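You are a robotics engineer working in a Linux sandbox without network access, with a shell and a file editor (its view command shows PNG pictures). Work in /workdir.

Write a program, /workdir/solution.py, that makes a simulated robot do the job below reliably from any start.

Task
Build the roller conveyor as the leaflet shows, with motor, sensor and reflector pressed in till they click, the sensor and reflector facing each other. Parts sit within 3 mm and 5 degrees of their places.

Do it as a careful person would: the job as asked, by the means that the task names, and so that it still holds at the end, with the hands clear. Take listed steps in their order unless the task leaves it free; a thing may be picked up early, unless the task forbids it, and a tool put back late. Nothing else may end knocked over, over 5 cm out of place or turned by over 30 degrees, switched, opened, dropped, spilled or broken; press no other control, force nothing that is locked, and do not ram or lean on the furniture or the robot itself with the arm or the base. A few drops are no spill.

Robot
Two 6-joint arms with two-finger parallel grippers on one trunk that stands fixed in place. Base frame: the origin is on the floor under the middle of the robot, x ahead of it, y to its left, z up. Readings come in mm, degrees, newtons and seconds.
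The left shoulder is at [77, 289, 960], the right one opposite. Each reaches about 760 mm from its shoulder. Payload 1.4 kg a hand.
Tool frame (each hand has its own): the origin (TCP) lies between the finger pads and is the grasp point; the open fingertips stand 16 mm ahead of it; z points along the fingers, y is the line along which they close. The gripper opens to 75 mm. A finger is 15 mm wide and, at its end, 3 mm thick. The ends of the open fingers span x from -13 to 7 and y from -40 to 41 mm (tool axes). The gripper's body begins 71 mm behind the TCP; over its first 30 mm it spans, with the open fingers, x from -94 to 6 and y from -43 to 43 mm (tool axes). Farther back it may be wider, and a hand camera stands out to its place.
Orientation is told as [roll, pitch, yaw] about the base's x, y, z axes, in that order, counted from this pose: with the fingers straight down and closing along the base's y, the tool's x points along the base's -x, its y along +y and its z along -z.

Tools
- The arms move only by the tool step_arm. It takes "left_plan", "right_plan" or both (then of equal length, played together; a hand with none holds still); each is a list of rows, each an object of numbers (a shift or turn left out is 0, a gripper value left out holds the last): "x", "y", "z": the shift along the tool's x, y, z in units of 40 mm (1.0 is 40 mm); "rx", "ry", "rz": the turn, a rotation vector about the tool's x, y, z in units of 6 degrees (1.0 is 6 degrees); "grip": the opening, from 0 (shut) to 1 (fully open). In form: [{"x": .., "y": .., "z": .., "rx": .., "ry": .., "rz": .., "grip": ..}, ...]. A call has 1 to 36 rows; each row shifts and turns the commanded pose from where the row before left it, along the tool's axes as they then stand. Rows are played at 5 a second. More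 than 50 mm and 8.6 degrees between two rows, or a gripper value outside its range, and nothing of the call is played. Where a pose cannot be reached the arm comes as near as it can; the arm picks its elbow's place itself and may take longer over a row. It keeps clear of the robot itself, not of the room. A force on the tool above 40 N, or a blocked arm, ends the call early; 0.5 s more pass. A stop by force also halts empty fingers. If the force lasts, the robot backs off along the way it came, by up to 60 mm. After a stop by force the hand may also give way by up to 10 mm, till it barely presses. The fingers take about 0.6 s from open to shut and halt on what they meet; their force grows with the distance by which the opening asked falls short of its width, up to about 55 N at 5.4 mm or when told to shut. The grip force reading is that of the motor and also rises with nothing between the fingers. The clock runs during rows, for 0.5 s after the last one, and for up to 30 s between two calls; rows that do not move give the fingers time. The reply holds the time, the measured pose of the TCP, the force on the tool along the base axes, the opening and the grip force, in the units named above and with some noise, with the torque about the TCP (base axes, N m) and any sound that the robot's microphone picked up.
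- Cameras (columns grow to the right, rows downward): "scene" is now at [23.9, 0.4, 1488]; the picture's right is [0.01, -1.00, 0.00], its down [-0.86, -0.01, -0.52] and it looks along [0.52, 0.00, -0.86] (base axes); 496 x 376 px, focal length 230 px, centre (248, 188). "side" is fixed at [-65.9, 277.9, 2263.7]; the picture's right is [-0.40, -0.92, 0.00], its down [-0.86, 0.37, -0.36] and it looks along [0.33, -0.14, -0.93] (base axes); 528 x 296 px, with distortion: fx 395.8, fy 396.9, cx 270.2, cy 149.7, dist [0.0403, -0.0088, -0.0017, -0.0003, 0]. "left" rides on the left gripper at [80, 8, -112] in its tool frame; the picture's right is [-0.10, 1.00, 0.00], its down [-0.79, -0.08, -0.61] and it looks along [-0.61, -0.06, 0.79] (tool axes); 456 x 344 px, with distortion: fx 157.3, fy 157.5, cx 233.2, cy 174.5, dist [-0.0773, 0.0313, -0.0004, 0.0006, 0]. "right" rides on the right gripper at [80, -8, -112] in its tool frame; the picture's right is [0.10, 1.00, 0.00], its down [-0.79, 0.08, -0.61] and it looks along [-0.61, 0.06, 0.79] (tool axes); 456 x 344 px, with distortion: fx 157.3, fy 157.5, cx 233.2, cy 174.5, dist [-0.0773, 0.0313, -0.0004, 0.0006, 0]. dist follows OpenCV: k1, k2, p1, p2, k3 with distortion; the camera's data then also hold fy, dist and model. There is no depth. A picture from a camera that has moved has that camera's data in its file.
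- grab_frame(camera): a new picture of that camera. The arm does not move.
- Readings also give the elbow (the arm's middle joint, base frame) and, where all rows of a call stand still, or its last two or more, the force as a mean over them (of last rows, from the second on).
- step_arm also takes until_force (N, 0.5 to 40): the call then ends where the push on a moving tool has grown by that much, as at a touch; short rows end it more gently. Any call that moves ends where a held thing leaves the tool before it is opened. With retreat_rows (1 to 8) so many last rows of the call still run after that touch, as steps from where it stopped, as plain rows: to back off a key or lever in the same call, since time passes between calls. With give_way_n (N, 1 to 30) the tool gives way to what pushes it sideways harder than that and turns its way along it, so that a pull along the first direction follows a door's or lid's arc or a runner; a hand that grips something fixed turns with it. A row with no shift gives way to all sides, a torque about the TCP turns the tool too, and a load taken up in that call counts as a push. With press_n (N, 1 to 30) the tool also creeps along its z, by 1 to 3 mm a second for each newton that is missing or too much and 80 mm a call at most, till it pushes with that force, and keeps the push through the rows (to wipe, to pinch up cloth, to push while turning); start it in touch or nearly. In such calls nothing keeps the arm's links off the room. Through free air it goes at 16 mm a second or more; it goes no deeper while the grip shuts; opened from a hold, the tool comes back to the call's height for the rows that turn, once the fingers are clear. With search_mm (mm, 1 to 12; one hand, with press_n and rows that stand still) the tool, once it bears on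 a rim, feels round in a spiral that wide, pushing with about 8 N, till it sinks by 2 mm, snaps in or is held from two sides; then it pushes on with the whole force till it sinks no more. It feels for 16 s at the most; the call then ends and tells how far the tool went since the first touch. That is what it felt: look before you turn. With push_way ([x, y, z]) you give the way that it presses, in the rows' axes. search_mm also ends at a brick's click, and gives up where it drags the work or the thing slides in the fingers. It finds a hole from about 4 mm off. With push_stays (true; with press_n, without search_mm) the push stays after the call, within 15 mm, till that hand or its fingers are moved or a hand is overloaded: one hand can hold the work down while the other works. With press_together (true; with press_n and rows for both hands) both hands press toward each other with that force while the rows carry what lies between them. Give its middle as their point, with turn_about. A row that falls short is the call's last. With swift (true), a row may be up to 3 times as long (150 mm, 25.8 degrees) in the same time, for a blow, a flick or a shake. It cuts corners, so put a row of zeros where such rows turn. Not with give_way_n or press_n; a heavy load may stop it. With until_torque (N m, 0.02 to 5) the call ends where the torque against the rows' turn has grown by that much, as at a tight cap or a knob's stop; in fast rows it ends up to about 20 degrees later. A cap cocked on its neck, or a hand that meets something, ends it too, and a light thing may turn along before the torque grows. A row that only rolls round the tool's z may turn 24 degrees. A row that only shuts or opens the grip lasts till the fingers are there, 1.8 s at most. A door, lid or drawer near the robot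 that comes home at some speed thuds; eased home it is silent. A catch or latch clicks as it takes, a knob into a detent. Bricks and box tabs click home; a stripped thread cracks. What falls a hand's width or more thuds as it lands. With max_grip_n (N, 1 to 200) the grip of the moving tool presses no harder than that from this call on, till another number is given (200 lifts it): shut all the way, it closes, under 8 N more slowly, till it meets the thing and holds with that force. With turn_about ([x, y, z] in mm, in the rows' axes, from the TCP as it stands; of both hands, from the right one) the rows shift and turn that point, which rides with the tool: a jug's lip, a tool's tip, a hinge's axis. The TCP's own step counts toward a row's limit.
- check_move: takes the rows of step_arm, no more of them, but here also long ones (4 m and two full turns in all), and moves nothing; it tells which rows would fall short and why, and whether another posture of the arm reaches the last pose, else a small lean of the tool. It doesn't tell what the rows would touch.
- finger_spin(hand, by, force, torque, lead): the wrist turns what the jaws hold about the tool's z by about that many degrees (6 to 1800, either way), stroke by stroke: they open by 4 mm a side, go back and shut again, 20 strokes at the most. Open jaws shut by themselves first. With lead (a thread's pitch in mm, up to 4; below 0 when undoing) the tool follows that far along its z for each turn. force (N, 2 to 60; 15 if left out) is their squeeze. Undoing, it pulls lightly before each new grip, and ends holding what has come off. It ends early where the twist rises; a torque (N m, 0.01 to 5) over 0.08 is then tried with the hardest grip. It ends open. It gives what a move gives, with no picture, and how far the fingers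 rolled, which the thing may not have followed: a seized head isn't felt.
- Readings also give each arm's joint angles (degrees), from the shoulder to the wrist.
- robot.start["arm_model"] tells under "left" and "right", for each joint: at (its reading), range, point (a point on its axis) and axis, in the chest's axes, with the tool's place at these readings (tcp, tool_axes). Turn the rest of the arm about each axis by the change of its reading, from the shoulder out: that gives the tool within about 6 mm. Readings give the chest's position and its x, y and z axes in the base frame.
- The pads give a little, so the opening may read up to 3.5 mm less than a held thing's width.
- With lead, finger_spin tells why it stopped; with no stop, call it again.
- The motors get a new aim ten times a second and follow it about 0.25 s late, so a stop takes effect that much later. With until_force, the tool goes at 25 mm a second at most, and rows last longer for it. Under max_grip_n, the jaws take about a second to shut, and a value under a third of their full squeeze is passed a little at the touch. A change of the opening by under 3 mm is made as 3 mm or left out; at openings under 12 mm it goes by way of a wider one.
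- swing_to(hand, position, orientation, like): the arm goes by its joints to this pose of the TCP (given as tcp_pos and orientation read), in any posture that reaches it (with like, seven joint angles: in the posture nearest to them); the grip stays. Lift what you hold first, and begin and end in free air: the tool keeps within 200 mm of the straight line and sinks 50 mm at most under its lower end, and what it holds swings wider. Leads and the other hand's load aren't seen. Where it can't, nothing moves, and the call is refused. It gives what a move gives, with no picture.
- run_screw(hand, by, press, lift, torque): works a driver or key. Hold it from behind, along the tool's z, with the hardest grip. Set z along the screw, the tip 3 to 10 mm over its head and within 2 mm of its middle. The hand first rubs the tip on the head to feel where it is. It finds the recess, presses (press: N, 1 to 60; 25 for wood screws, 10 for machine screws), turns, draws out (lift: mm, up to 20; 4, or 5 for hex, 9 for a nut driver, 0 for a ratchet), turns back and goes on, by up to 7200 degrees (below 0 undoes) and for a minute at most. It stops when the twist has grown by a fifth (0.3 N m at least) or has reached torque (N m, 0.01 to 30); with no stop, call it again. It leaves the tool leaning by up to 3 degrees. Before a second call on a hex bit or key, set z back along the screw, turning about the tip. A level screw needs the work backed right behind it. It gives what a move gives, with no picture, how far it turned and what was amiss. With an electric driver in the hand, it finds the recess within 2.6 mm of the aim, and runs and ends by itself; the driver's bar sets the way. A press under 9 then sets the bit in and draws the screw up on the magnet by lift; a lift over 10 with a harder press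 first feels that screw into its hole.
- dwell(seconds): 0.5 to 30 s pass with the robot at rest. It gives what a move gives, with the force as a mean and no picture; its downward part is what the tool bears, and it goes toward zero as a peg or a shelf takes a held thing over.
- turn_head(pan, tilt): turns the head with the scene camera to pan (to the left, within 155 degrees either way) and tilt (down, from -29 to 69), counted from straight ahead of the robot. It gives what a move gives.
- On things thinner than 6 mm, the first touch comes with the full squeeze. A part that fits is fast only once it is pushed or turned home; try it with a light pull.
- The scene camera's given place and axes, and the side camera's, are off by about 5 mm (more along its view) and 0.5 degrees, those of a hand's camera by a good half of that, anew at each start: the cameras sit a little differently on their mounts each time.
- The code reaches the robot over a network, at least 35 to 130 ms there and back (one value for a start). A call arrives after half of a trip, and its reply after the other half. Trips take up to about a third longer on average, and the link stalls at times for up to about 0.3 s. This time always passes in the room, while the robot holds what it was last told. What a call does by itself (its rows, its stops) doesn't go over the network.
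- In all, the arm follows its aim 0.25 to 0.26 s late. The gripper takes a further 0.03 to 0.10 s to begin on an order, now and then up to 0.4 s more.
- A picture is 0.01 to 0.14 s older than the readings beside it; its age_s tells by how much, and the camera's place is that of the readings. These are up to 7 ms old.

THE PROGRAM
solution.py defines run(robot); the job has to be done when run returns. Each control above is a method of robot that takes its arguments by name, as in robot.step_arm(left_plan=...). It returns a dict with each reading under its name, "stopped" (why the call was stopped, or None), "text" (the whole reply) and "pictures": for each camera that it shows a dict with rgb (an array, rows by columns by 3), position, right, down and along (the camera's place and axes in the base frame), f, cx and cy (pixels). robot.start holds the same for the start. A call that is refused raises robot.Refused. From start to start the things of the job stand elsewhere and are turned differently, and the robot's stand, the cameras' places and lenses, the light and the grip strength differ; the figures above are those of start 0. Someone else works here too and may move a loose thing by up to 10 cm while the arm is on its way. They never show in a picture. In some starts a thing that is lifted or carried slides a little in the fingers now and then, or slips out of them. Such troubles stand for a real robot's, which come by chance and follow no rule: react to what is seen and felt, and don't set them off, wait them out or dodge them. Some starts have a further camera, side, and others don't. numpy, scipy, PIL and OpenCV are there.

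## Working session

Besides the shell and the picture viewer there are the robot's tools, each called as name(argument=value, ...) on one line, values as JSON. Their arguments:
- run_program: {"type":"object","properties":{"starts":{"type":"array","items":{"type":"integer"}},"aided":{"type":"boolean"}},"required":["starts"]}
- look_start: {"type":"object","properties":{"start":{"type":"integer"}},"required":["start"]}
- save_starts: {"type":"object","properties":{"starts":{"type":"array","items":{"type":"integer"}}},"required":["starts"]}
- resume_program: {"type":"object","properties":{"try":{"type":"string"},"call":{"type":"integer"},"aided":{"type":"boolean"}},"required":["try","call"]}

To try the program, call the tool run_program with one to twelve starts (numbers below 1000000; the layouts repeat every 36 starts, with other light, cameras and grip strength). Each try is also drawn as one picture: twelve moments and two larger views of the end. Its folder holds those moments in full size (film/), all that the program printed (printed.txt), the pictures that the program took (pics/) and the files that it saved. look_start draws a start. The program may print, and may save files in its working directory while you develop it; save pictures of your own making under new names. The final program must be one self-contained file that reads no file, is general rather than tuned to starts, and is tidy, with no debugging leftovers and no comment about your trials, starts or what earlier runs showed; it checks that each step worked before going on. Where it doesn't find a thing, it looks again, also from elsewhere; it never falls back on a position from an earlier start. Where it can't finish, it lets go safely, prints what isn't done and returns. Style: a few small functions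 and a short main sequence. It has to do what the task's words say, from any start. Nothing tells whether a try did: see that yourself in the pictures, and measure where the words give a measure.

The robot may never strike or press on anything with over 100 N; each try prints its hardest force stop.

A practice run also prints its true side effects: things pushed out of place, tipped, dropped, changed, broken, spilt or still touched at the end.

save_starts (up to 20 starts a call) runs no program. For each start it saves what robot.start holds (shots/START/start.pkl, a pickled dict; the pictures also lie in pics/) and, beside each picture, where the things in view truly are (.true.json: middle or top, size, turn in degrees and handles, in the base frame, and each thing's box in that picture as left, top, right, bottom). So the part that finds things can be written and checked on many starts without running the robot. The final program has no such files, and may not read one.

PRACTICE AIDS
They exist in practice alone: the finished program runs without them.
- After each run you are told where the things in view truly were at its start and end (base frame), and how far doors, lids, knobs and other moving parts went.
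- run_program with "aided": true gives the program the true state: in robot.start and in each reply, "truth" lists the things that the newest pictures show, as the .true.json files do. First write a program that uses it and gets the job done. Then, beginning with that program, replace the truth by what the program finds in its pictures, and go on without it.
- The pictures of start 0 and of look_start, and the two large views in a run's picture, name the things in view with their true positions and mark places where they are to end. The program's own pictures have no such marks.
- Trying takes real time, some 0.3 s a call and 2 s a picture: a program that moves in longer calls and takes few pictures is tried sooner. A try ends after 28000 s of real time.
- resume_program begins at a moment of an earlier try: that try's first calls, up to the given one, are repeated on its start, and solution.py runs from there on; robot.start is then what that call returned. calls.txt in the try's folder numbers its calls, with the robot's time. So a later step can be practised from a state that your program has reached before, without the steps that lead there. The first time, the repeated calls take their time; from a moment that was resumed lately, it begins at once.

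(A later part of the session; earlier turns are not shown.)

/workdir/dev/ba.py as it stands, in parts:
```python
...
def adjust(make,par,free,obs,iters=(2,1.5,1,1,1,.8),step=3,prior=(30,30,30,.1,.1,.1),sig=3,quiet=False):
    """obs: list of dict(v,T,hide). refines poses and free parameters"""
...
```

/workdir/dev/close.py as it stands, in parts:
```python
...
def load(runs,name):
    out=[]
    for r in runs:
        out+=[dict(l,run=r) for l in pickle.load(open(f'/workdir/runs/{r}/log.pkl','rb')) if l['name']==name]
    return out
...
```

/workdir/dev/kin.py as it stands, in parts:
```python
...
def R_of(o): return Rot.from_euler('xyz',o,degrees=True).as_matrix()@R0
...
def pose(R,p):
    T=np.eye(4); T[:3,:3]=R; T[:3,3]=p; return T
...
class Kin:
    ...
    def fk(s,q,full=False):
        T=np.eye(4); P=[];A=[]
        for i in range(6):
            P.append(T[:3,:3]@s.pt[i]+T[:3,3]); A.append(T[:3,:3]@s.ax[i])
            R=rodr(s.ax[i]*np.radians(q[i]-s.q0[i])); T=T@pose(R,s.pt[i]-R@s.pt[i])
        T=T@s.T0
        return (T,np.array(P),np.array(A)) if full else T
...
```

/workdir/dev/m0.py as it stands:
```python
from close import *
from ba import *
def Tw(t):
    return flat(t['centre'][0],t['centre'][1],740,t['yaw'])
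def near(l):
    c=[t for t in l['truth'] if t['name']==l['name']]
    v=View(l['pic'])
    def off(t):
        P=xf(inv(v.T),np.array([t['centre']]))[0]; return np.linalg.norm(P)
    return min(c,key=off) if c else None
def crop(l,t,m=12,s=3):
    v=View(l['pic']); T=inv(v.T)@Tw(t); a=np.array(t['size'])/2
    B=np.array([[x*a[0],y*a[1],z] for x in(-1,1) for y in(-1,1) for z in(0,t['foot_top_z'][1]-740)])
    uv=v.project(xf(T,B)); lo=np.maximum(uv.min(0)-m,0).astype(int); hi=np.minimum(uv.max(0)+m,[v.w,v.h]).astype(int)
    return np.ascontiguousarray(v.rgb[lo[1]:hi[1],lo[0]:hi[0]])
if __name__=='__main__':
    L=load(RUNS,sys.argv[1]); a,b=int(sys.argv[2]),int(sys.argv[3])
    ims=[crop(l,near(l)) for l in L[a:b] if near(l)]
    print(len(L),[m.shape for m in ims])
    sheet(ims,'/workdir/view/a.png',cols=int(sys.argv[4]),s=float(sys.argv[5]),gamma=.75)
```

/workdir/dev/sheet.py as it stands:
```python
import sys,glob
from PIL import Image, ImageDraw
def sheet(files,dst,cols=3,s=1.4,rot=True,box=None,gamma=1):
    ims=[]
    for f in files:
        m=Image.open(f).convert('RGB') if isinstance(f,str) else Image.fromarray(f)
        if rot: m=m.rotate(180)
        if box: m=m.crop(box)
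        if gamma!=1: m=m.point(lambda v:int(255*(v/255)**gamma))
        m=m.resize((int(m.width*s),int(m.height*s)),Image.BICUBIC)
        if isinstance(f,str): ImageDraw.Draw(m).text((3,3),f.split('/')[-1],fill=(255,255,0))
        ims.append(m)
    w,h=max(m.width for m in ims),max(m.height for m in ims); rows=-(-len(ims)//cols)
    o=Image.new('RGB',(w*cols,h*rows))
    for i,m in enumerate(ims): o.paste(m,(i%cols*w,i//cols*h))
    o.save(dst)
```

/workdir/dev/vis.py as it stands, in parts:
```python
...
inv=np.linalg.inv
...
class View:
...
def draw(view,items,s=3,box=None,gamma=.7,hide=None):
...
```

View /workdir/view/a.png

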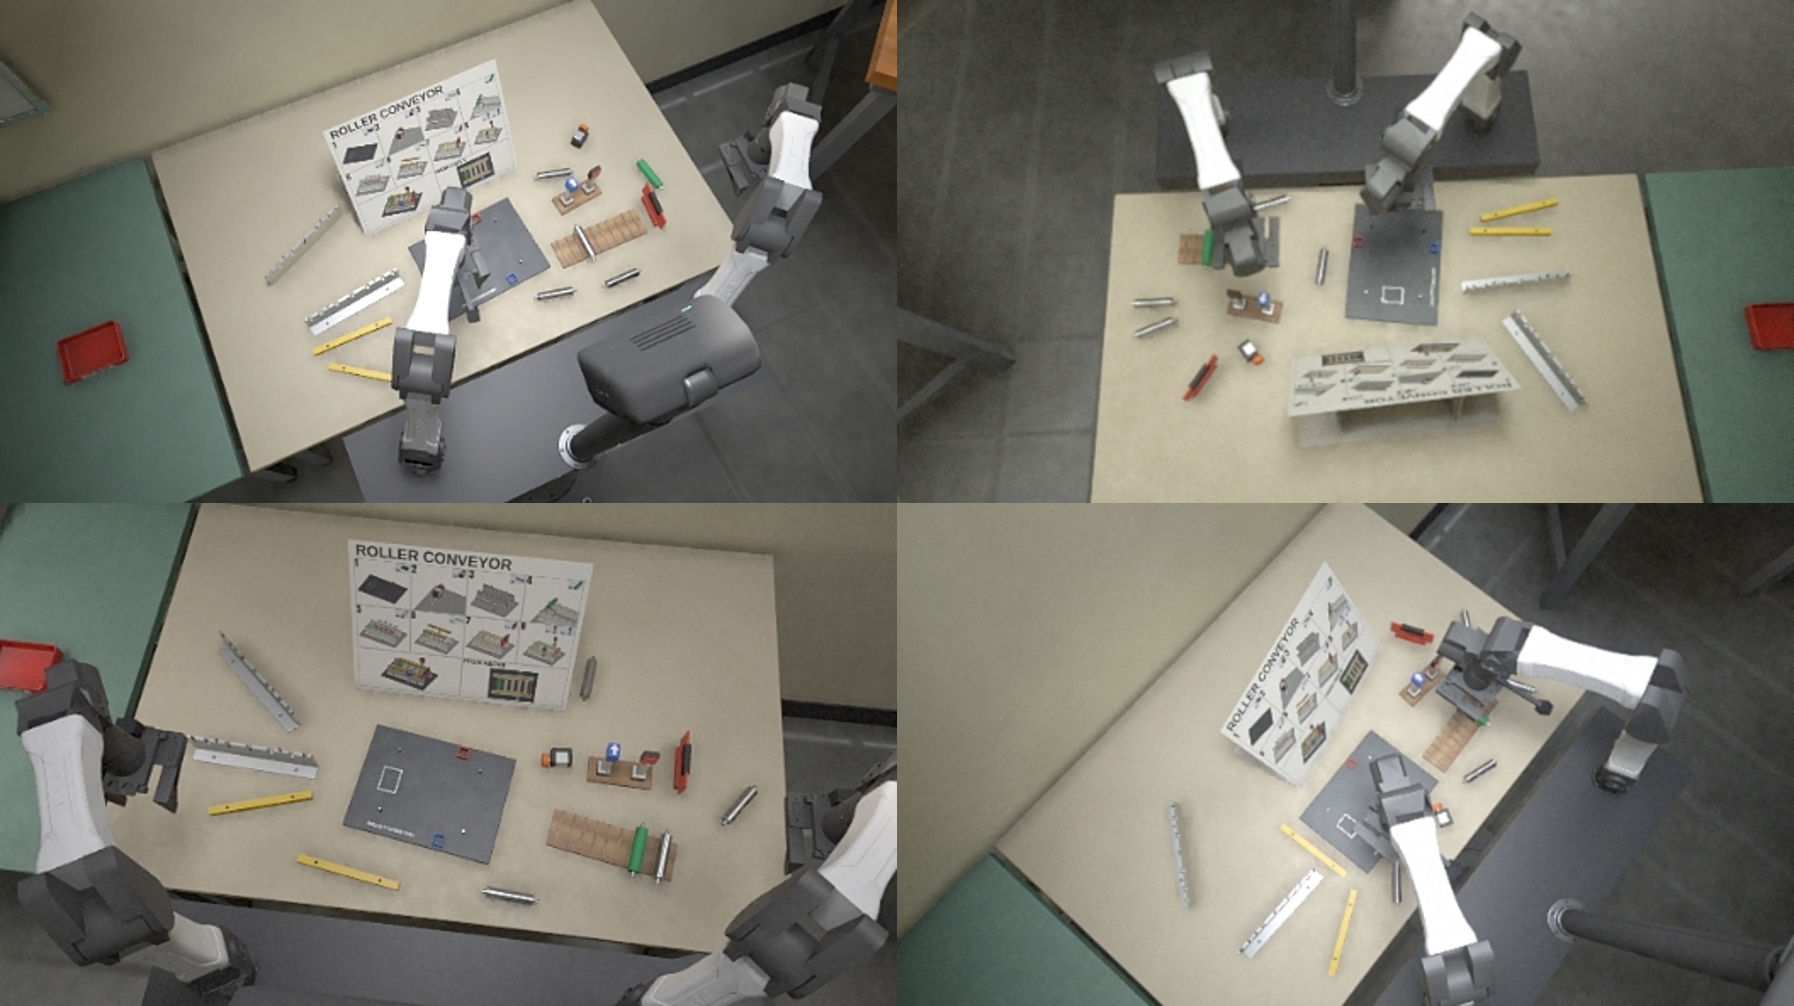

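```bash
cd /workdir/dev; export OMP_NUM_THREADS=1 OPENBLAS_NUM_THREADS=1; cat > m6.py <<'E'
from m1 import *
def blk(p): return [box(p['x0'],p['x1'],-p['y'],p['y'],p['z0'],p['z'])],[]
P=dict(x0=-110,x1=150,y=390,z=893,z0=830)
obs=[]
for s in range(40):
    d=pickle.load(open(f'/workdir/shots/{s}/start.pkl','rb'))
    for c in('side','scene'):
        if c in d['pictures']:
            v=View(d['pictures'][c]); obs.append(dict(v=v,T=inv(v.T),prior=(3,3,3,.004,.004,.004),hide=None,c=c))
p=P
for it in range(3): p,S=adjust(blk,p,list(P),obs,iters=(6,4,3,2,2) if it==0 else (2,1.5,1),step=15,sig=40)
o=[o for o in obs if o['c']=='side']
sheet([draw(a['v'],[(S,a['T'])],2) for a in (o[1],o[4],o[6],obs[1])],'/workdir/view/a.png',cols=2,s=.9,rot=False)
E
python m6.py
```

```text
x0=-112.87(0.73) x1=163.94(0.53) y=427.47(0.78) z=862.90(1.37) z0=859.96(1.77) q 0.481
x0=-113.90(0.62) x1=164.49(0.51) y=432.39(0.55) z=857.71(1.08) z0=858.20(1.25) q 0.51
x0=-113.82(0.62) x1=164.50(0.50) y=433.56(0.54) z=856.79(1.06) z0=857.37(1.24) q 0.516
```

View /workdir/view/a.png

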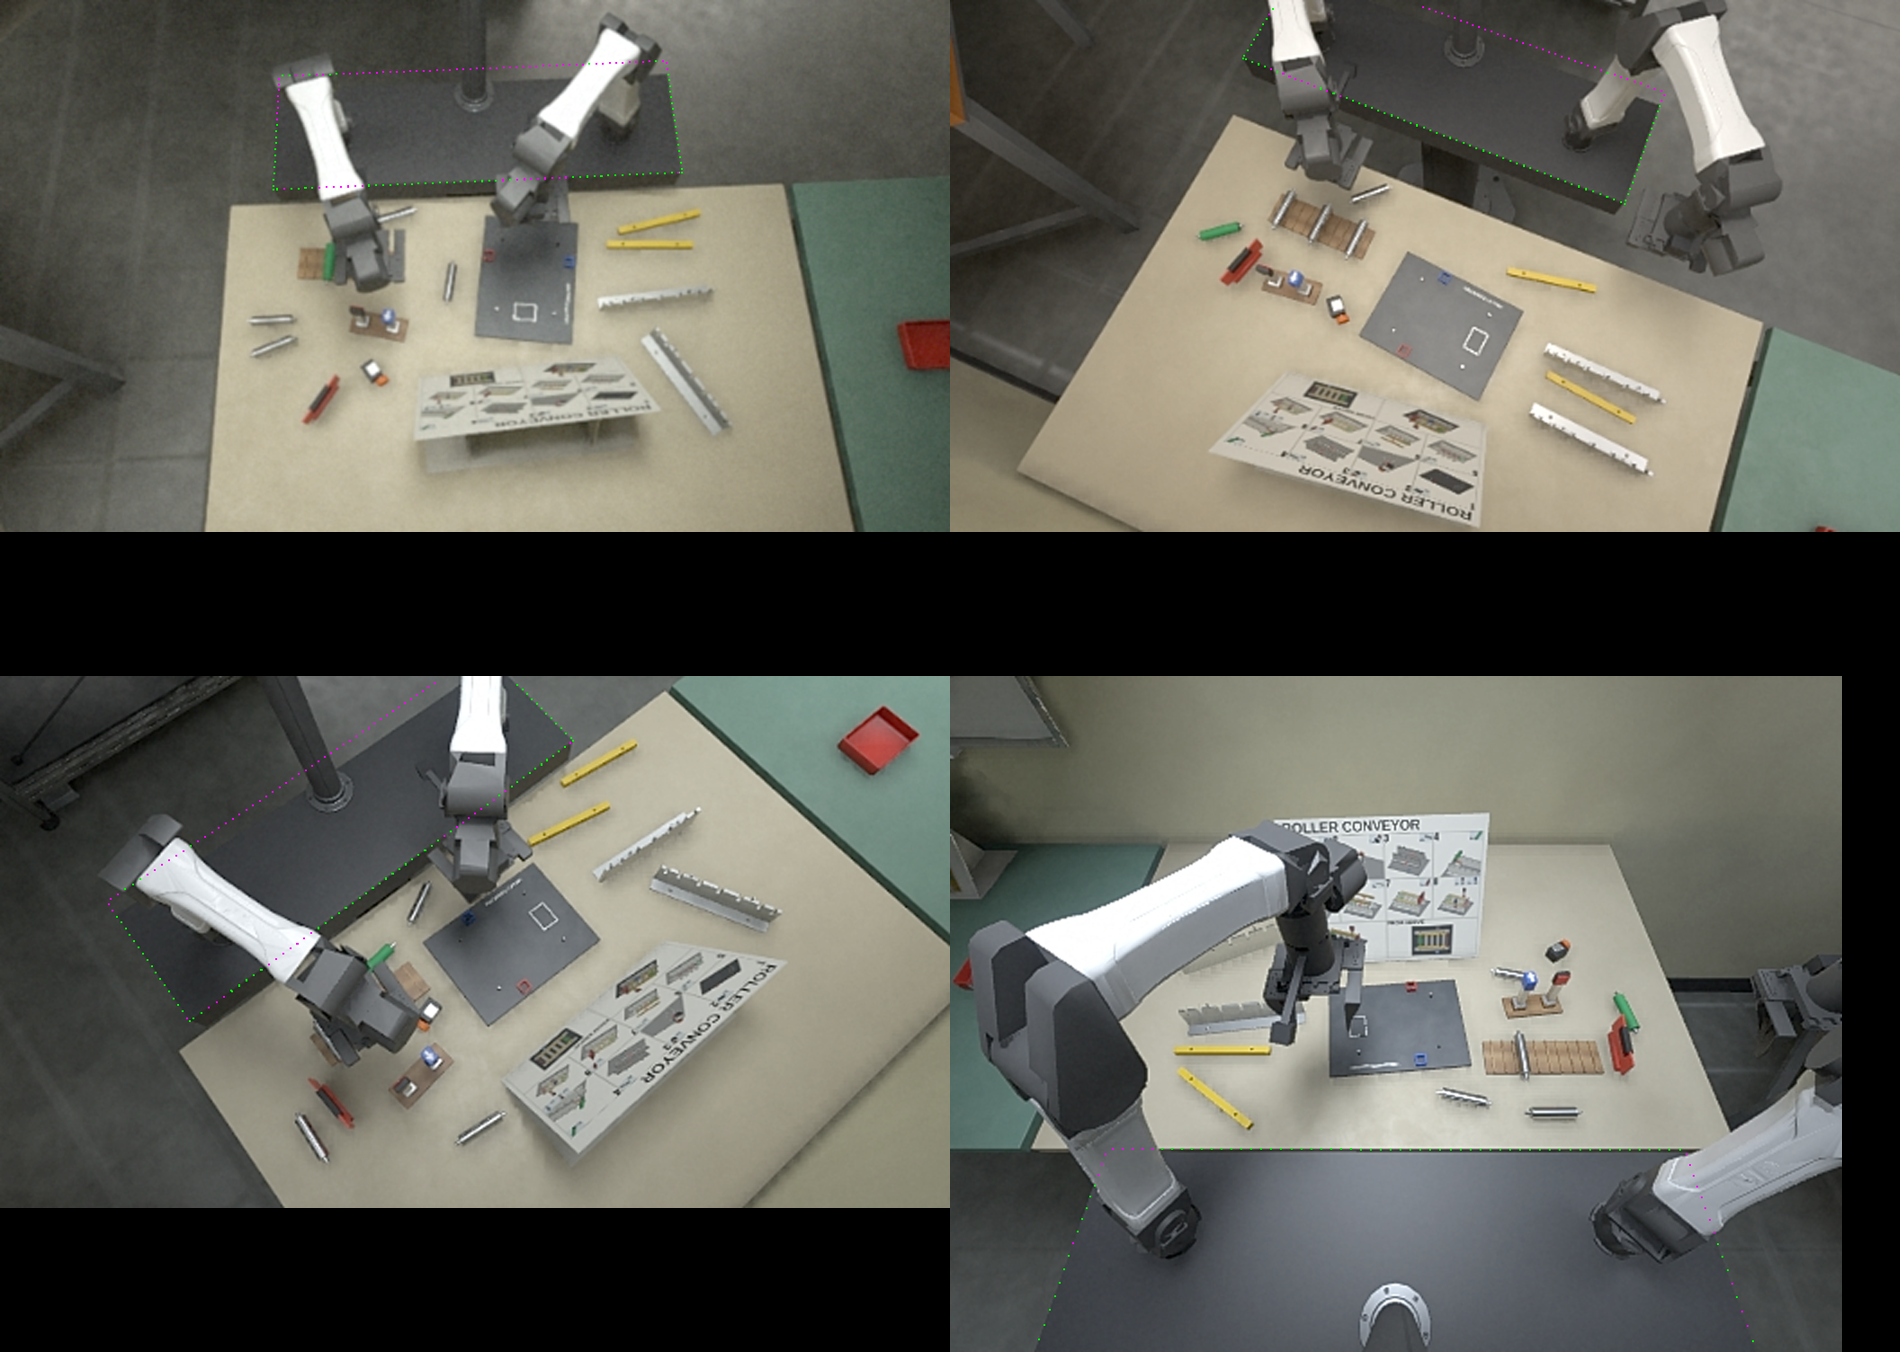

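```bash
cd /workdir/dev; export OMP_NUM_THREADS=1 OPENBLAS_NUM_THREADS=1; python -c "
import pickle
L=pickle.load(open('/workdir/runs/009_start0/log.pkl','rb'))
print(L[3]['r']); print({k:v for k,v in L[3]['pic'].items() if k!='rgb'})
L=pickle.load(open('/workdir/runs/007_start2/log.pkl','rb')); print(len(L),L[5])
"; cat t3.py; cat t4.py | head -70
```

```text
{'stopped': None, 'time_s': 17.5, 'left_tcp_pos': [389.8, 28.0, 870.4], 'left_orientation': [-0.3, -6.4, -101.9], 'left_force': [3.9, -3.8, 0.4], 'left_mean force': [3.92, -4.07, 0.06], 'left_torque': [-0.06, 0.0, 0.06], 'left_grip_width': 11.0, 'left_gripper_force': 0.1, 'left_joint angles': [42.4, 39.8, 0.0, 74.9, 62.2, 84.4, -59.4], 'left_elbow': [200.0, 171.9, 1163.0], 'right_tcp_pos': [199.3, -561.8, 957.3], 'right_orientation': [-0.3, 0.9, -59.4], 'right_force': [1.1, -3.2, 0.2], 'right_mean force': [1.83, -3.69, 1.15], 'right_torque': [-0.02, 0.01, 0.03], 'right_grip_width': 75.0, 'right_gripper_force': 0.1, 'right_joint angles': [-61.5, 15.9, 0.0, 91.6, 73.3, 90.3, -2.1], 'right_elbow': [104.0, -381.0, 1214.0], 'chest position': [0.0, 0.1, 960.2], 'chest axes': [[1.0, 0.0, 0.0], [0.0, 1.0, 0.0], [0.0, 0.0, 1.0]], 'head pan, tilt': [0.0, 60.0], 'pictures': {}}
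{'position': array([417. , 116. , 971.4]), 'right': array([ 0.9538, -0.3002,  0.0058]), 'down': array([-0.2191, -0.6827,  0.697 ]), 'along': array([-0.2053, -0.6661, -0.717 ]), 'f': 157.3, 'cx': 233.2, 'cy': 174.5, 'fy': 157.5, 'dist': array([-0.0773,  0.0313, -0.0004,  0.0006,  0.    ]), 'model': 'radial', 'age_s': 0.024}
258 {'h': 'left', 'p': [430, 130, 900], 'tag': 'dwell', 'qc': array([22.59165541, 42.04093623, 65.99800421, 72.96740516, 90.49899298,
       22.8416032 ]), 'qm': array([22.62537363, 40.76253085, 66.81037258, 72.30300663, 89.9444431 ,
       22.3252985 ]), 'qj': array([22.6, 40.8, 66.8, 72.3, 89.9, 22.3]), 'r': {'stopped': None, 'time_s': 6.5, 'left_tcp_pos': [426.3, 129.2, 902.9], 'left_orientation': [-0.1, -0.1, -0.3], 'left_force': [-2.8, 1.3, -1.0], 'left_mean force': [-3.93, 1.36, -0.46], 'left_torque': [-0.03, -0.01, -0.03], 'left_grip_width': 74.9, 'left_gripper_force': 0.0, 'left_joint angles': [22.6, 40.8, 0.0, 66.8, 72.3, 89.9, 22.3], 'left_elbow': [238.1, 226.0, 1159.9], 'right_tcp_pos': [303.0, -544.3, 957.9], 'right_orientation': [-0.8, -0.1, -0.5], 'right_force': [0.9, -0.7, 0.5], 'right_mean force': [-0.21, 0.17, -0.04], 'right_torque': [0.04, 0.01, -0.02], 'right_grip_width': 74.9, 'right_gripper_force': 0.0, 'right_joint angles': [-40.2, 22.8, 0.0, 82.1, 74.4, 90.5, -39.7], 'right_elbow': [154.0, -378.9, 1203.1], 'chest position': [-0.0, 0.2, 960.0], 'chest axes': [[1.0, 0.0, 0.0], [0.0, 1.0, 0.0], [0.0, 0.0, 1.0]], 'head pan, tilt': [0.4, 54.3], 'pictures': {}}}
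import sys,pickle; sys.path.insert(0,'/workdir/dev')
from ba import *
from kin import *
from scipy.optimize import least_squares
O=pickle.load(open('/workdir/dev/kerr.pkl','rb'))
def grav(k,q):
    T,P,A=k.fk(q,True)
    pts=[(1,(P[1]+P[2])/2,1.5),(2,(P[2]+P[3])/2,1.0),(3,P[3],.4),(3,P[4],.4),(4,P[5],.4),(5,xf(T,np.array([-40.,0,-90])),.7)]
    tau=np.zeros(6)
    for j,c,m in pts:
        for i in range(j+1): tau[i]+=np.cross(c-P[i],[0,0,-9.81*m])@A[i]/1000
    return tau
for o in O: o['tau']=grav(o['k'],o['qm'])
for a,o in zip([O[0]]+O[:-1],O): o['dir']=np.tanh((o['qm']-a['qm'])/2) if (a['st'],a['h'])==(o['st'],o['h']) else np.zeros(6)
print(np.array([o['tau'] for o in O]).mean(0),np.array([o['tau'] for o in O]).std(0))
def model(x,o,mode):
    q=o['qm']+x[:6]
    if 'g' in mode: q=q+x[12:18]*o['tau']
    if 's' in mode: q=q+x[21:27]*np.sin(np.radians(o['qm']))+x[27:33]*np.cos(np.radians(o['qm']))
    if 'b' in mode: q=q+x[21:27]*np.tanh(o['tau']/.05)
    if 'd' in mode: q=q+x[21:27]*o['dir']
    if 'l' in mode: q=q+x[27:33]*(o['qm']-[30,30,80,50,90,0])/50
    C=o['k'].fk(q)@o['X']@twist(np.r_[x[6:9],np.radians(x[9:12])])
    return inv(C)@o['B']@flat(x[18],x[19],0,x[20])
sig=np.r_[[3]*6,2,2,3,.4,.4,.4,[1e-3,.3,.3,2,2,2],.4,.4,.3,[1]*12]
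for mode in ['gd','gl','gdl']:
  print('mode',mode); R=[]
  for st in [0,2,5,6,20,30]:
    for h in['left','right']:
        S=[o for o in O if (o['st'],o['h'])==(st,h) and o['q']>.65]
        def res(x): return np.concatenate([np.linalg.cholesky(o['H']+1e-6*np.eye(6)).T@untwist(inv(o['T'])@model(x,o,mode))*.7 for o in S]+[x/sig])
        r=least_squares(res,np.zeros(33),loss='soft_l1',f_scale=2)
        E=[]
        for o in S:
            a=inv(o['T'])@inv(o['X']); b=inv(model(r.x,o,mode))@inv(o['X']); E.append(np.r_[a[:3,3]-b[:3,3],np.degrees(untwist(a@inv(b))[3:])])
        E=np.array(E); R.append(np.sqrt((E**2).mean(0)))
        if mode in('gdl',): print(st,h[0],'%.0f'%r.cost,'d',r.x[21:27],'l',r.x[27:33])
        R[-1]=np.r_[R[-1],r.cost]
  print(np.mean(R,0)); print('meas sigma',np.median([np.sqrt(np.diag(inv(o['H']))) for o in O],0)*[1,1,1,57,57,57])
import sys,pickle; sys.path.insert(0,'/workdir/dev')
exec(open('/workdir/dev/t3.py').read().split("for mode in [")[0])
from sheet import sheet
S=[box(-140,140,-105,105,2.5,10)]+[cyl(a*80,b*61,2.5,10,22.6,n=8) for a in(1,-1) for b in(1,-1)]
for b in(1,-1): S+=wall(40,b*88,10.55,10.55,3,10,22.2)
S+=wall(-80,0,17.6,23.7,2.4,10,14.6)
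bed=Shape(S)

exec(sys.argv[1]); R=[]; C=[]
for st,h,mode in [(0,'left','gd'),(2,'right','gd'),(30,'right','gd'),(5,'left','gd'),(6,'left','gd')]:
    L=[l for l in pickle.load(open(f'/workdir/runs/009_start{st}/log.pkl','rb'))[1:] if l['h']==h]
    S=[o for o in O if (o['st'],o['h'])==(st,h)]
    for l,o in zip(L,S): o['v']=View(l['pic'])
    x=np.zeros(33)
    for it in range(3):
        def res(x): return np.concatenate([np.linalg.cholesky(o['H']+1e-6*np.eye(6)).T@untwist(inv(o['T'])@model(x,o,mode))*.7 for o in S]+[x/sig])
        r=least_squares(res,x,loss='soft_l1',f_scale=2,max_nfev=12); x=r.x
        for o in S: o['T'],o['q'],o['H'],_=fit(o['v'],bed,model(r.x,o,mode),sigmas=(1.5,1,1,1,1,1,1),hide=grip_hide)
    C.append(r.cost)
    for o in S:
        a=inv(o['T'])@inv(o['X']); b=inv(model(r.x,o,mode))@inv(o['X']); e=untwist(inv(model(r.x,o,mode))@o['T'])
        R.append(np.r_[a[:3,3]-b[:3,3],e[:3],np.degrees(e[3:])])
R=np.array(R); print(sys.argv[1],np.round(C),'\n mean',R.mean(0),'\n mad ',1.48*np.median(np.abs(R),0))
```

```bash
cd /workdir/dev; export OMP_NUM_THREADS=1 OPENBLAS_NUM_THREADS=1; cat > s1.py <<'E'
from ba import *
from kin import *
import pickle
for st in(2,4):
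  L=pickle.load(open(f'/workdir/runs/007_start{st}/log.pkl','rb')); S=pickle.load(open(f'/workdir/shots/{st}/start.pkl','rb'))
  for h in('left','right'):
    k=Kin(S,h); X=[];Y=[]
    for l in L:
        if l['h']!=h or h+'_mean force' not in l['r']: continue
        T,P,A=k.fk(l['qm'],True); F=np.array(l['r'][h+'_mean force']); M=np.array(l['r'][h+'_torque'])
        Y.append(np.cross(A,T[:3,3]-P)@F/1000+A@M); X.append(np.radians(l['qc']-l['qm']))
    X,Y=np.array(X),np.array(Y)
    print(st,h,len(X),[np.polyfit(X[:,j],Y[:,j],1).round(2).tolist() for j in range(6)])
E
python s1.py
```

```text
2 left 88 [[-31.29, 0.0], [-25.49, 0.17], [-42.56, 0.23], [-19.98, 0.14], [0.66, 0.01], [-4.52, -0.02]]
2 right 44 [[-29.01, 0.01], [-26.63, 0.13], [-36.61, 0.09], [-16.42, 0.12], [5.47, -0.0], [-7.16, 0.01]]
4 left 88 [[-34.21, -0.02], [-18.6, 0.23], [-63.01, 0.14], [-21.96, 0.19], [0.69, 0.01], [-4.86, -0.02]]
4 right 44 [[-27.76, 0.0], [-21.52, 0.17], [-44.5, 0.12], [-18.06, 0.14], [5.21, -0.01], [-7.67, 0.01]]
```

```bash
cd /workdir/dev; export OMP_NUM_THREADS=1 OPENBLAS_NUM_THREADS=1; cat > s2.py <<'E'
from ba import *
from kin import *
import pickle
np.set_printoptions(precision=3)
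for h in('left','right'):
  A_=[];P_=[];T_=[];X=[]
  for st in range(40):
    S=pickle.load(open(f'/workdir/shots/{st}/start.pkl','rb')); k=Kin(S,h)
    T,P,A=k.fk([0,0,90,90,90,0],True); A_.append(A);P_.append(P);T_.append(T)
    v=View(S['pictures'][h]); X.append(inv(pose(R_of(S[h+'_orientation']),S[h+'_tcp_pos']))@v.T)
  print(h); print(np.c_[np.mean(P_,0),np.mean(A_,0)],np.std(P_,0).max()); print(np.mean(T_,0)); print(np.mean(X,0).round(4).tolist(),np.std(X,0).max(0)); print(k.lim.T)
E
python s2.py
```

```text
left
[[  60.01   299.985  919.107    0.       0.      -1.   ]
 [  79.999  299.96   960.007   -0.       1.       0.   ]
 [  80.006  299.969 1224.008   -0.       1.       0.   ]
 [ 325.012  299.962 1284.012   -0.       1.       0.   ]
 [ 364.51   299.992 1210.016    1.       0.      -0.   ]
 [ 325.014  299.992 1174.706   -0.      -0.       1.   ]] 0.10984071888857072
[[  -1.      -0.       0.     281.01 ]
 [  -0.       1.       0.     299.993]
 [  -0.       0.      -1.    1043.713]
 [   0.       0.       0.       1.   ]]
[[-0.0975, -0.787, -0.6092, 80.1258], [0.9952, -0.077, -0.0598, 7.9148], [0.0001, -0.6121, 0.7908, -110.4976], [0.0, 0.0, 0.0, 1.0]] [0.001 0.001 0.001 0.298]
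[[-148.  -88.    2.  -88.    2. -118.]
 [ 173.  118.  175.   88.  178.  118.]]
right
[[  60.01  -300.015  919.107    0.       0.       1.   ]
 [  80.012 -299.991  960.007   -0.       1.       0.   ]
 [  80.006 -299.996 1224.002   -0.       1.       0.   ]
 [ 325.006 -299.992 1284.005   -0.       1.      -0.   ]
 [ 364.503 -300.019 1210.015   -1.      -0.       0.   ]
 [ 325.011 -300.022 1174.708   -0.      -0.      -1.   ]] 0.11120929229450759
[[  -1.       0.      -0.     281.008]
 [   0.       1.      -0.    -300.02 ]
 [   0.      -0.      -1.    1043.718]
 [   0.       0.       0.       1.   ]]
[[0.0974, -0.787, -0.6093, 79.6797], [0.9952, 0.0772, 0.0594, -7.8297], [0.0003, -0.6122, 0.7907, -111.53], [0.0, 0.0, 0.0, 1.0]] [0.001 0.001 0.001 0.769]
[[-148.  -88.    2.  -88.    2. -118.]
 [ 173.  118.  175.   88.  178.  118.]]
```

```bash
mkdir -p /workdir/src; cd /workdir/src; cat > p1_base.py <<'E'
"""Build the roller conveyor of the leaflet with two arms and their hand cameras."""
import itertools

import cv2
import numpy as np
from numpy.linalg import inv, norm

cv2.setNumThreads(1)

TABLE = 740.0
DOWN = np.diag([-1.0, 1.0, -1.0, 1.0])     # tool axes with the fingers straight down


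class Trouble(Exception):
    """A step did not work."""


# ---------------------------------------------------------------- poses (4 x 4, mm and degrees)

def shift(x=0.0, y=0.0, z=0.0):
    x, y, z = np.broadcast_arrays(x, y, z)
    T = np.tile(np.eye(4), x.shape + (1, 1))
    T[..., :3, 3] = np.stack([x, y, z], -1)
    return T


def turn(axis, degrees):
    a = np.radians(degrees)
    i, j = ('xyz'.index(axis) + 1) % 3, ('xyz'.index(axis) + 2) % 3
    T = np.tile(np.eye(4), np.shape(a) + (1, 1))
    T[..., i, i] = T[..., j, j] = np.cos(a)
    T[..., j, i], T[..., i, j] = np.sin(a), -np.sin(a)
    return T


def flat(x, y, z, yaw):
    return shift(x, y, z) @ turn('z', yaw)


def twist(v):
    """The pose of a small motion: shift in mm, rotation vector in radians."""
    T = shift(*v[:3])
    T[:3, :3] = cv2.Rodrigues(np.array(v[3:], float))[0]
    return T


def untwist(T):
    return np.r_[T[:3, 3], cv2.Rodrigues(np.ascontiguousarray(T[:3, :3]))[0].ravel()]


def apply(T, points):
    return points @ np.swapaxes(T[..., :3, :3], -1, -2) + T[..., None, :3, 3]


def yaw_of(T):
    return np.degrees(np.arctan2(T[..., 1, 0], T[..., 0, 0]))


def gap(A, B):
    """How far apart two poses are, in mm and in degrees."""
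    d = untwist(inv(A) @ B)
    return norm(d[:3]), np.degrees(norm(d[3:]))


E
cat > p2_arm.py <<'E'
# ---------------------------------------------------------------- the arms

class Chain:
    """Kinematics of one arm. Joints count alike for both arms, from the upright reference posture."""

    REFERENCE = np.array([0, 0, 90, 90, 90, 0.0])
    USED = [0, 1, 3, 4, 5, 6]

    def __init__(self, start, side):
        model = start['arm_model'][side]
        points, axes = (np.array(model[k], float)[self.USED] for k in ('point', 'axis'))
        points += start['chest position']
        tcp = np.add(model['tcp'], start['chest position'])
        for i, angle in enumerate(self.REFERENCE - np.array(model['at'])[self.USED]):
            R = cv2.Rodrigues(axes[i] * np.radians(angle))[0]
            tcp = R @ (tcp - points[i]) + points[i]
            points[i + 1:] = (points[i + 1:] - points[i]) @ R.T + points[i]
            axes[i + 1:] = axes[i + 1:] @ R.T
        self.sign = np.sign(axes.sum(1))
        self.base = np.r_[points[0, :2], points[1, 2]]
        wrist = np.r_[points[3, :2], points[4, 2]]
        self.links = np.diff([self.base, points[1], points[2], points[3], wrist, tcp], axis=0) * [1, 0, 1]
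        self.low, self.high = np.sort(self.joints(np.array(model['range']).T), axis=0)

    def joints(self, reading):
        return (np.array(reading)[..., self.USED] - self.REFERENCE) * self.sign

    def frames(self, q):
        """The frames of the six joints and of the tool."""
        q = np.asarray(q, float)
        T, out = np.eye(4), []
        for i, (axis, link) in enumerate(zip('zyyyxz', [self.base, *self.links[:4], np.zeros(3)])):
            T = T @ shift(*link) @ turn(axis, q[..., i])
            out.append(T)
        return np.stack(out + [T @ shift(*self.links[4]) @ DOWN], -3)

    def pose(self, q):
        return self.frames(q)[..., 6, :, :]

    def solve(self, T):
        """Joint angles for tool poses, NaN where the arm is too short."""
        W = T @ DOWN @ shift(*-self.links[4])
        x, y, z = np.moveaxis(W[..., :3, 3] - self.base, -1, 0)
        heading = np.arctan2(y, x)
        M = turn('z', -np.degrees(heading)) @ W
        pitch = np.arctan2(M[..., 0, 2], M[..., 2, 2])
        r = np.hypot(x, y) - self.links[0, 0] - self.links[3, 2] * np.sin(pitch)
        z = z - self.links[3, 2] * np.cos(pitch)
        a, b = norm(self.links[1]), norm(self.links[2])
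        with np.errstate(invalid='ignore'):
            bend = np.arccos((r * r + z * z - a * a - b * b) / (2 * a * b))
        shoulder = np.arctan2(r, z) - np.arctan2(b * np.sin(bend), a + b * np.cos(bend))
        elbow = bend - np.arctan2(self.links[2, 0], self.links[2, 2])
        return np.degrees(np.stack([heading, shoulder, elbow, pitch - shoulder - elbow,
                                    -np.arcsin(np.clip(M[..., 1, 2], -1, 1)),
                                    np.arctan2(M[..., 1, 0], M[..., 1, 1])], -1))

    def levers(self, q, point):
        """Rows of [motion of the point in mm, axis] for a radian of each joint."""
        F = self.frames(q)[..., :6, :, :]
        axes = np.stack([F[..., i, :3, k] for i, k in enumerate([2, 1, 1, 1, 0, 2])], -2)
        return np.concatenate([np.cross(axes, np.asarray(point)[..., None, :] - F[..., :3, 3]), axes], -1)


class Drive:
    """Moves one arm in joint space. Friction makes each joint trail its aim by a band."""

    BAND = np.array([0.33, 1.5, 0.72, 0.72, 0.75, 0.55])

    def __init__(self, robot, side):
        self.robot, self.side = robot, side
        self.chain = Chain(robot.start, side)
        self.read(robot.start)
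        self.aim = self.q.copy()
        self.bias = np.zeros(6)      # where the band's middle lies, from the reading

    def read(self, reply):
        roll, pitch, yaw = reply[self.side + '_orientation']
        T = shift(*reply[self.side + '_tcp_pos']) @ turn('z', yaw) @ turn('y', pitch) @ turn('x', roll) @ DOWN
        rough, fine = self.chain.joints(reply[self.side + '_joint angles']), self.chain.solve(T)
        self.q = fine if np.abs(fine - rough).max() < 0.3 else rough
        self.width = reply[self.side + '_grip_width']
        self.reply = reply

    def play(self, aims, opening=None, **options):
        """Send the aim through these joint vectors, one row each or more where a step is too long."""
        rows, last = [], self.aim
        for aim in aims:
            mm, degrees = gap(self.chain.pose(last), self.chain.pose(aim))
            count = int(max(mm / 42, degrees / 7.5, np.abs(aim - last).max() / 9)) + 1
            rows += list(np.linspace(last, aim, count + 1)[1:])
            last = aim
        for first in range(0, len(rows), 36):
            part = np.array([self.aim] + rows[first:first + 36])
            poses = self.chain.pose(part)
            steps = [untwist(T) / np.repeat([40, np.radians(6)], 3) for T in inv(poses[:-1]) @ poses[1:]]
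            plan = [dict(zip(('x', 'y', 'z', 'rx', 'ry', 'rz'), s.tolist())) for s in steps]
            if opening is not None:
                plan[0]['grip'] = float(opening) / 75
            self.read(self.robot.step_arm(**{self.side + '_plan': plan}, **options))
            self.aim = part[-1]
            if self.reply['stopped']:
                self.aim = self.q + self.bias
                raise Trouble(f'the {self.side} arm was stopped: {self.reply["stopped"]}')

    def follow(self, path, opening=None, free=True):
        """Lead the joints along a path, each aim ahead of its joint by the friction band."""
        before = self.q
        lead = np.clip(self.aim - self.bias - self.q, -self.BAND, self.BAND)
        aims, last = [], self.q
        for q in path:
            lead = np.where(np.abs(q - last) > 0.03, np.sign(q - last) * self.BAND, lead)
            aims.append(q + lead + self.bias)
            last = np.where(np.abs(q - last) > 0.03, q, last)
        self.play(aims + aims[-1:], opening)
        if free:
            moved = (self.q - before) * np.sign(lead) > 0.15
            self.bias = np.where(moved, self.aim - self.q - lead, self.bias)

    def settle(self, goal, tolerance=0.5, tries=4):
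        """Correct until the tool rests within the tolerance of where these joints would put it."""
        for _ in range(tries):
            mm, degrees = gap(self.chain.pose(self.q), self.chain.pose(goal))
            if max(mm, 1.5 * degrees) < tolerance:
                return
            self.follow([goal])


E
cat > /workdir/dev/build.py <<'E'
import glob,sys
src=''.join(open(f).read() for f in sorted(glob.glob('/workdir/src/p*.py')))
open('/workdir/dev/core.py','w').write(src)
E
cd ../dev; python build.py; cat > s3.py <<'E'
from core import *
import pickle,kin
np.set_printoptions(precision=3,suppress=True)
for h in('left','right'):
    S=pickle.load(open(f'/workdir/shots/3/start.pkl','rb')); c=Chain(S,h); print(c.sign,c.base,c.links,c.low,c.high)
    for l in pickle.load(open('/workdir/runs/009_start0/log.pkl','rb'))[1::9]:
        r=l['r']; q=c.joints(r[h+'_joint angles']); T=kin.pose(kin.R_of(r[h+'_orientation']),r[h+'_tcp_pos'])
        print(np.round(gap(c.pose(q),T),2),c.solve(T)-q, gap(c.pose(c.solve(T)),T))
from vis import View
for l in pickle.load(open('/workdir/runs/009_start0/log.pkl','rb'))[1:8]:
    r=l['r'];h=l['h'];T=kin.pose(kin.R_of(r[h+'_orientation']),r[h+'_tcp_pos']); print(r[h+'_grip_width'],(inv(T)@View(l['pic']).T)[:3,3])
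E
python s3.py
```

```text
[-1.  1.  1.  1.  1.  1.] [ 60.1 300.  960.1] [[  19.998   -0.       0.   ]
 [   0.05     0.     264.064]
 [ 244.956    0.      59.874]
 [   0.       0.     -73.931]
 [ -43.997    0.    -166.309]] [-173.  -88.  -88. -178.  -88. -118.] [148. 118.  85.  -2.  88. 118.]
[0.32 0.06] [-0.023 -0.098  0.1   -0.05   0.033  0.005] (np.float64(0.05029723330090267), np.float64(0.0))
[0.45 0.08] [ 0.01  -0.021  0.156 -0.105 -0.051  0.044] (np.float64(0.05029723330115438), np.float64(0.0))
[0.56 0.14] [-0.04   0.08  -0.069  0.043 -0.09  -0.058] (np.float64(0.050297233300987614), np.float64(0.0))
[0.49 0.09] [ 0.016  0.03   0.063 -0.005 -0.012 -0.016] (np.float64(0.05029723330126579), np.float64(0.0))
[0.39 0.02] [-0.008 -0.03   0.118 -0.1   -0.017  0.008] (np.float64(0.050297233301211705), np.float64(0.0))
[0.51 0.02] [ 0.037 -0.1    0.154 -0.064 -0.017 -0.037] (np.float64(0.050297233301154744), np.float64(0.0))
[ 1.  1.  1.  1. -1. -1.] [  60.1 -300.   960.1] [[  20.024    0.       0.   ]
 [  -0.032    0.     263.996]
 [ 245.013   -0.      59.976]
 [   0.       0.     -73.929]
 [ -43.956   -0.    -166.313]] [-148.  -88.  -88. -178.  -88. -118.] [173. 118.  85.  -2.  88. 118.]
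[0.49 0.03] [-0.006 -0.067  0.175 -0.12  -0.029  0.006] (np.float64(0.031585580081920805), np.float64(0.0))
[0.53 0.09] [ 0.005 -0.008  0.104 -0.007 -0.031 -0.006] (np.float64(0.03158558008202856), np.float64(0.0))
[0.5  0.13] [ 0.018 -0.112  0.032 -0.028  0.072 -0.018] (np.float64(0.03158558008193806), np.float64(0.0))
[0.68 0.08] [-0.046  0.035  0.072 -0.057  0.04  -0.011] (np.float64(0.031585580082106504), np.float64(0.0))
[0.06 0.08] [ 0.021 -0.059  0.088 -0.067 -0.072 -0.021] (np.float64(0.03158558008212839), np.float64(0.0))
[0.31 0.09] [-0.016  0.01   0.042 -0.04  -0.03  -0.067] (np.float64(0.03158558008221165), np.float64(0.0))
0.0 [  79.908    7.954 -110.634]
22.1 [  80.266    8.062 -110.596]
11.0 [  79.888    7.89  -110.637]
45.1 [  80.578    8.116 -110.579]
0.0 [  80.209    7.985 -110.562]
74.8 [  80.314    7.345 -110.757]
0.0 [  80.493    7.799 -110.723]
```

```bash
cd /workdir; cat > solution.py <<'E'
import sys; sys.path.insert(0,'/workdir/dev')
from core import *
import pickle
def run(robot):
    log=[]; A={h:Drive(robot,h) for h in('left','right')}
    def go(h,T,n=None,opening=None):
        a=A[h]; g=a.chain.solve(T); n=int(max(np.abs(g-a.q).max()/6,gap(a.chain.pose(a.q),T)[0]/35))+2
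        s=np.arange(1,n+1)/n; s=1-(1-s)**1.5
        a.follow(a.q+(g-a.q)*s[:,None],opening)
        for i in range(4):
            log.append(dict(tag='move',h=h,i=i,goal=g,q=a.q,aim=a.aim,bias=a.bias,err=untwist(inv(a.chain.pose(g))@a.chain.pose(a.q))))
            if i<3: a.follow([g])
        a.read(robot.dwell(seconds=2)); log.append(dict(tag='move',h=h,i=4,goal=g,q=a.q,aim=a.aim,bias=a.bias,err=untwist(inv(a.chain.pose(g))@a.chain.pose(a.q))))
    def pic(h,tag):
        g=robot.grab_frame(camera=h); log.append(dict(tag=tag,h=h,pic=g['pictures'][h],truth=g['truth'],keys=list(g),q={k:a.q for k,a in A.items()},w={k:a.width for k,a in A.items()})); return g
    try:
        go('left',flat(300,330,1000,0)@DOWN); go('right',flat(300,-330,1000,0)@DOWN)
        c=[t for t in pic('scene','scene')['truth'] if t['name']=='conveyor bed'][0]['centre']
        go('right',flat(310,-80,1090,45)@turn('y',-78)@DOWN,opening=0)
        go('left',flat(380,120,930,-30)@DOWN)
        for yaw,o in((-135,75),(-135,20),(-90,20),(-45,20),(-45,75),(0,75),(45,75),(45,0)):
            go('left',flat(400,30,930,yaw)@DOWN,opening=o); pic('right','grip')
        go('left',flat(380,120,930,-30)@DOWN)
        go('right',flat(300,-330,1000,0)@DOWN)
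        a=A['left']
        for dx,yaw,tilt in((0,-40,10),(-30,30,0)):
            T=flat(min(c[0],430)+dx,c[1],750+16,-40)@turn('y',-tilt)@turn('z',yaw+40)@DOWN
            go('left',shift(z=40)@T,opening=0)
            for z in list(range(34,-30,-6))+list(range(-30,-100,-10)):
                a.follow([a.chain.solve(shift(z=z)@T)],free=False); r=robot.dwell(seconds=.5); a.read(r)
                log.append(dict(tag='press',z=z,q=a.q,aim=a.aim,bias=a.bias,F=r['left_mean force'],M=r['left_torque']))
                print(z,a.chain.pose(a.q)[:3,3].round(1),(a.aim-a.q).round(2),r['left_mean force'],r['left_torque'])
                if z in(34,-2,-20,-40,-60): pic('left','presspic')
                if np.linalg.norm(r['left_mean force'])>27: break
            go('left',shift(z=60)@T)
    finally: pickle.dump(log,open('log.pkl','wb'))
E
```

```text
(no output)
```

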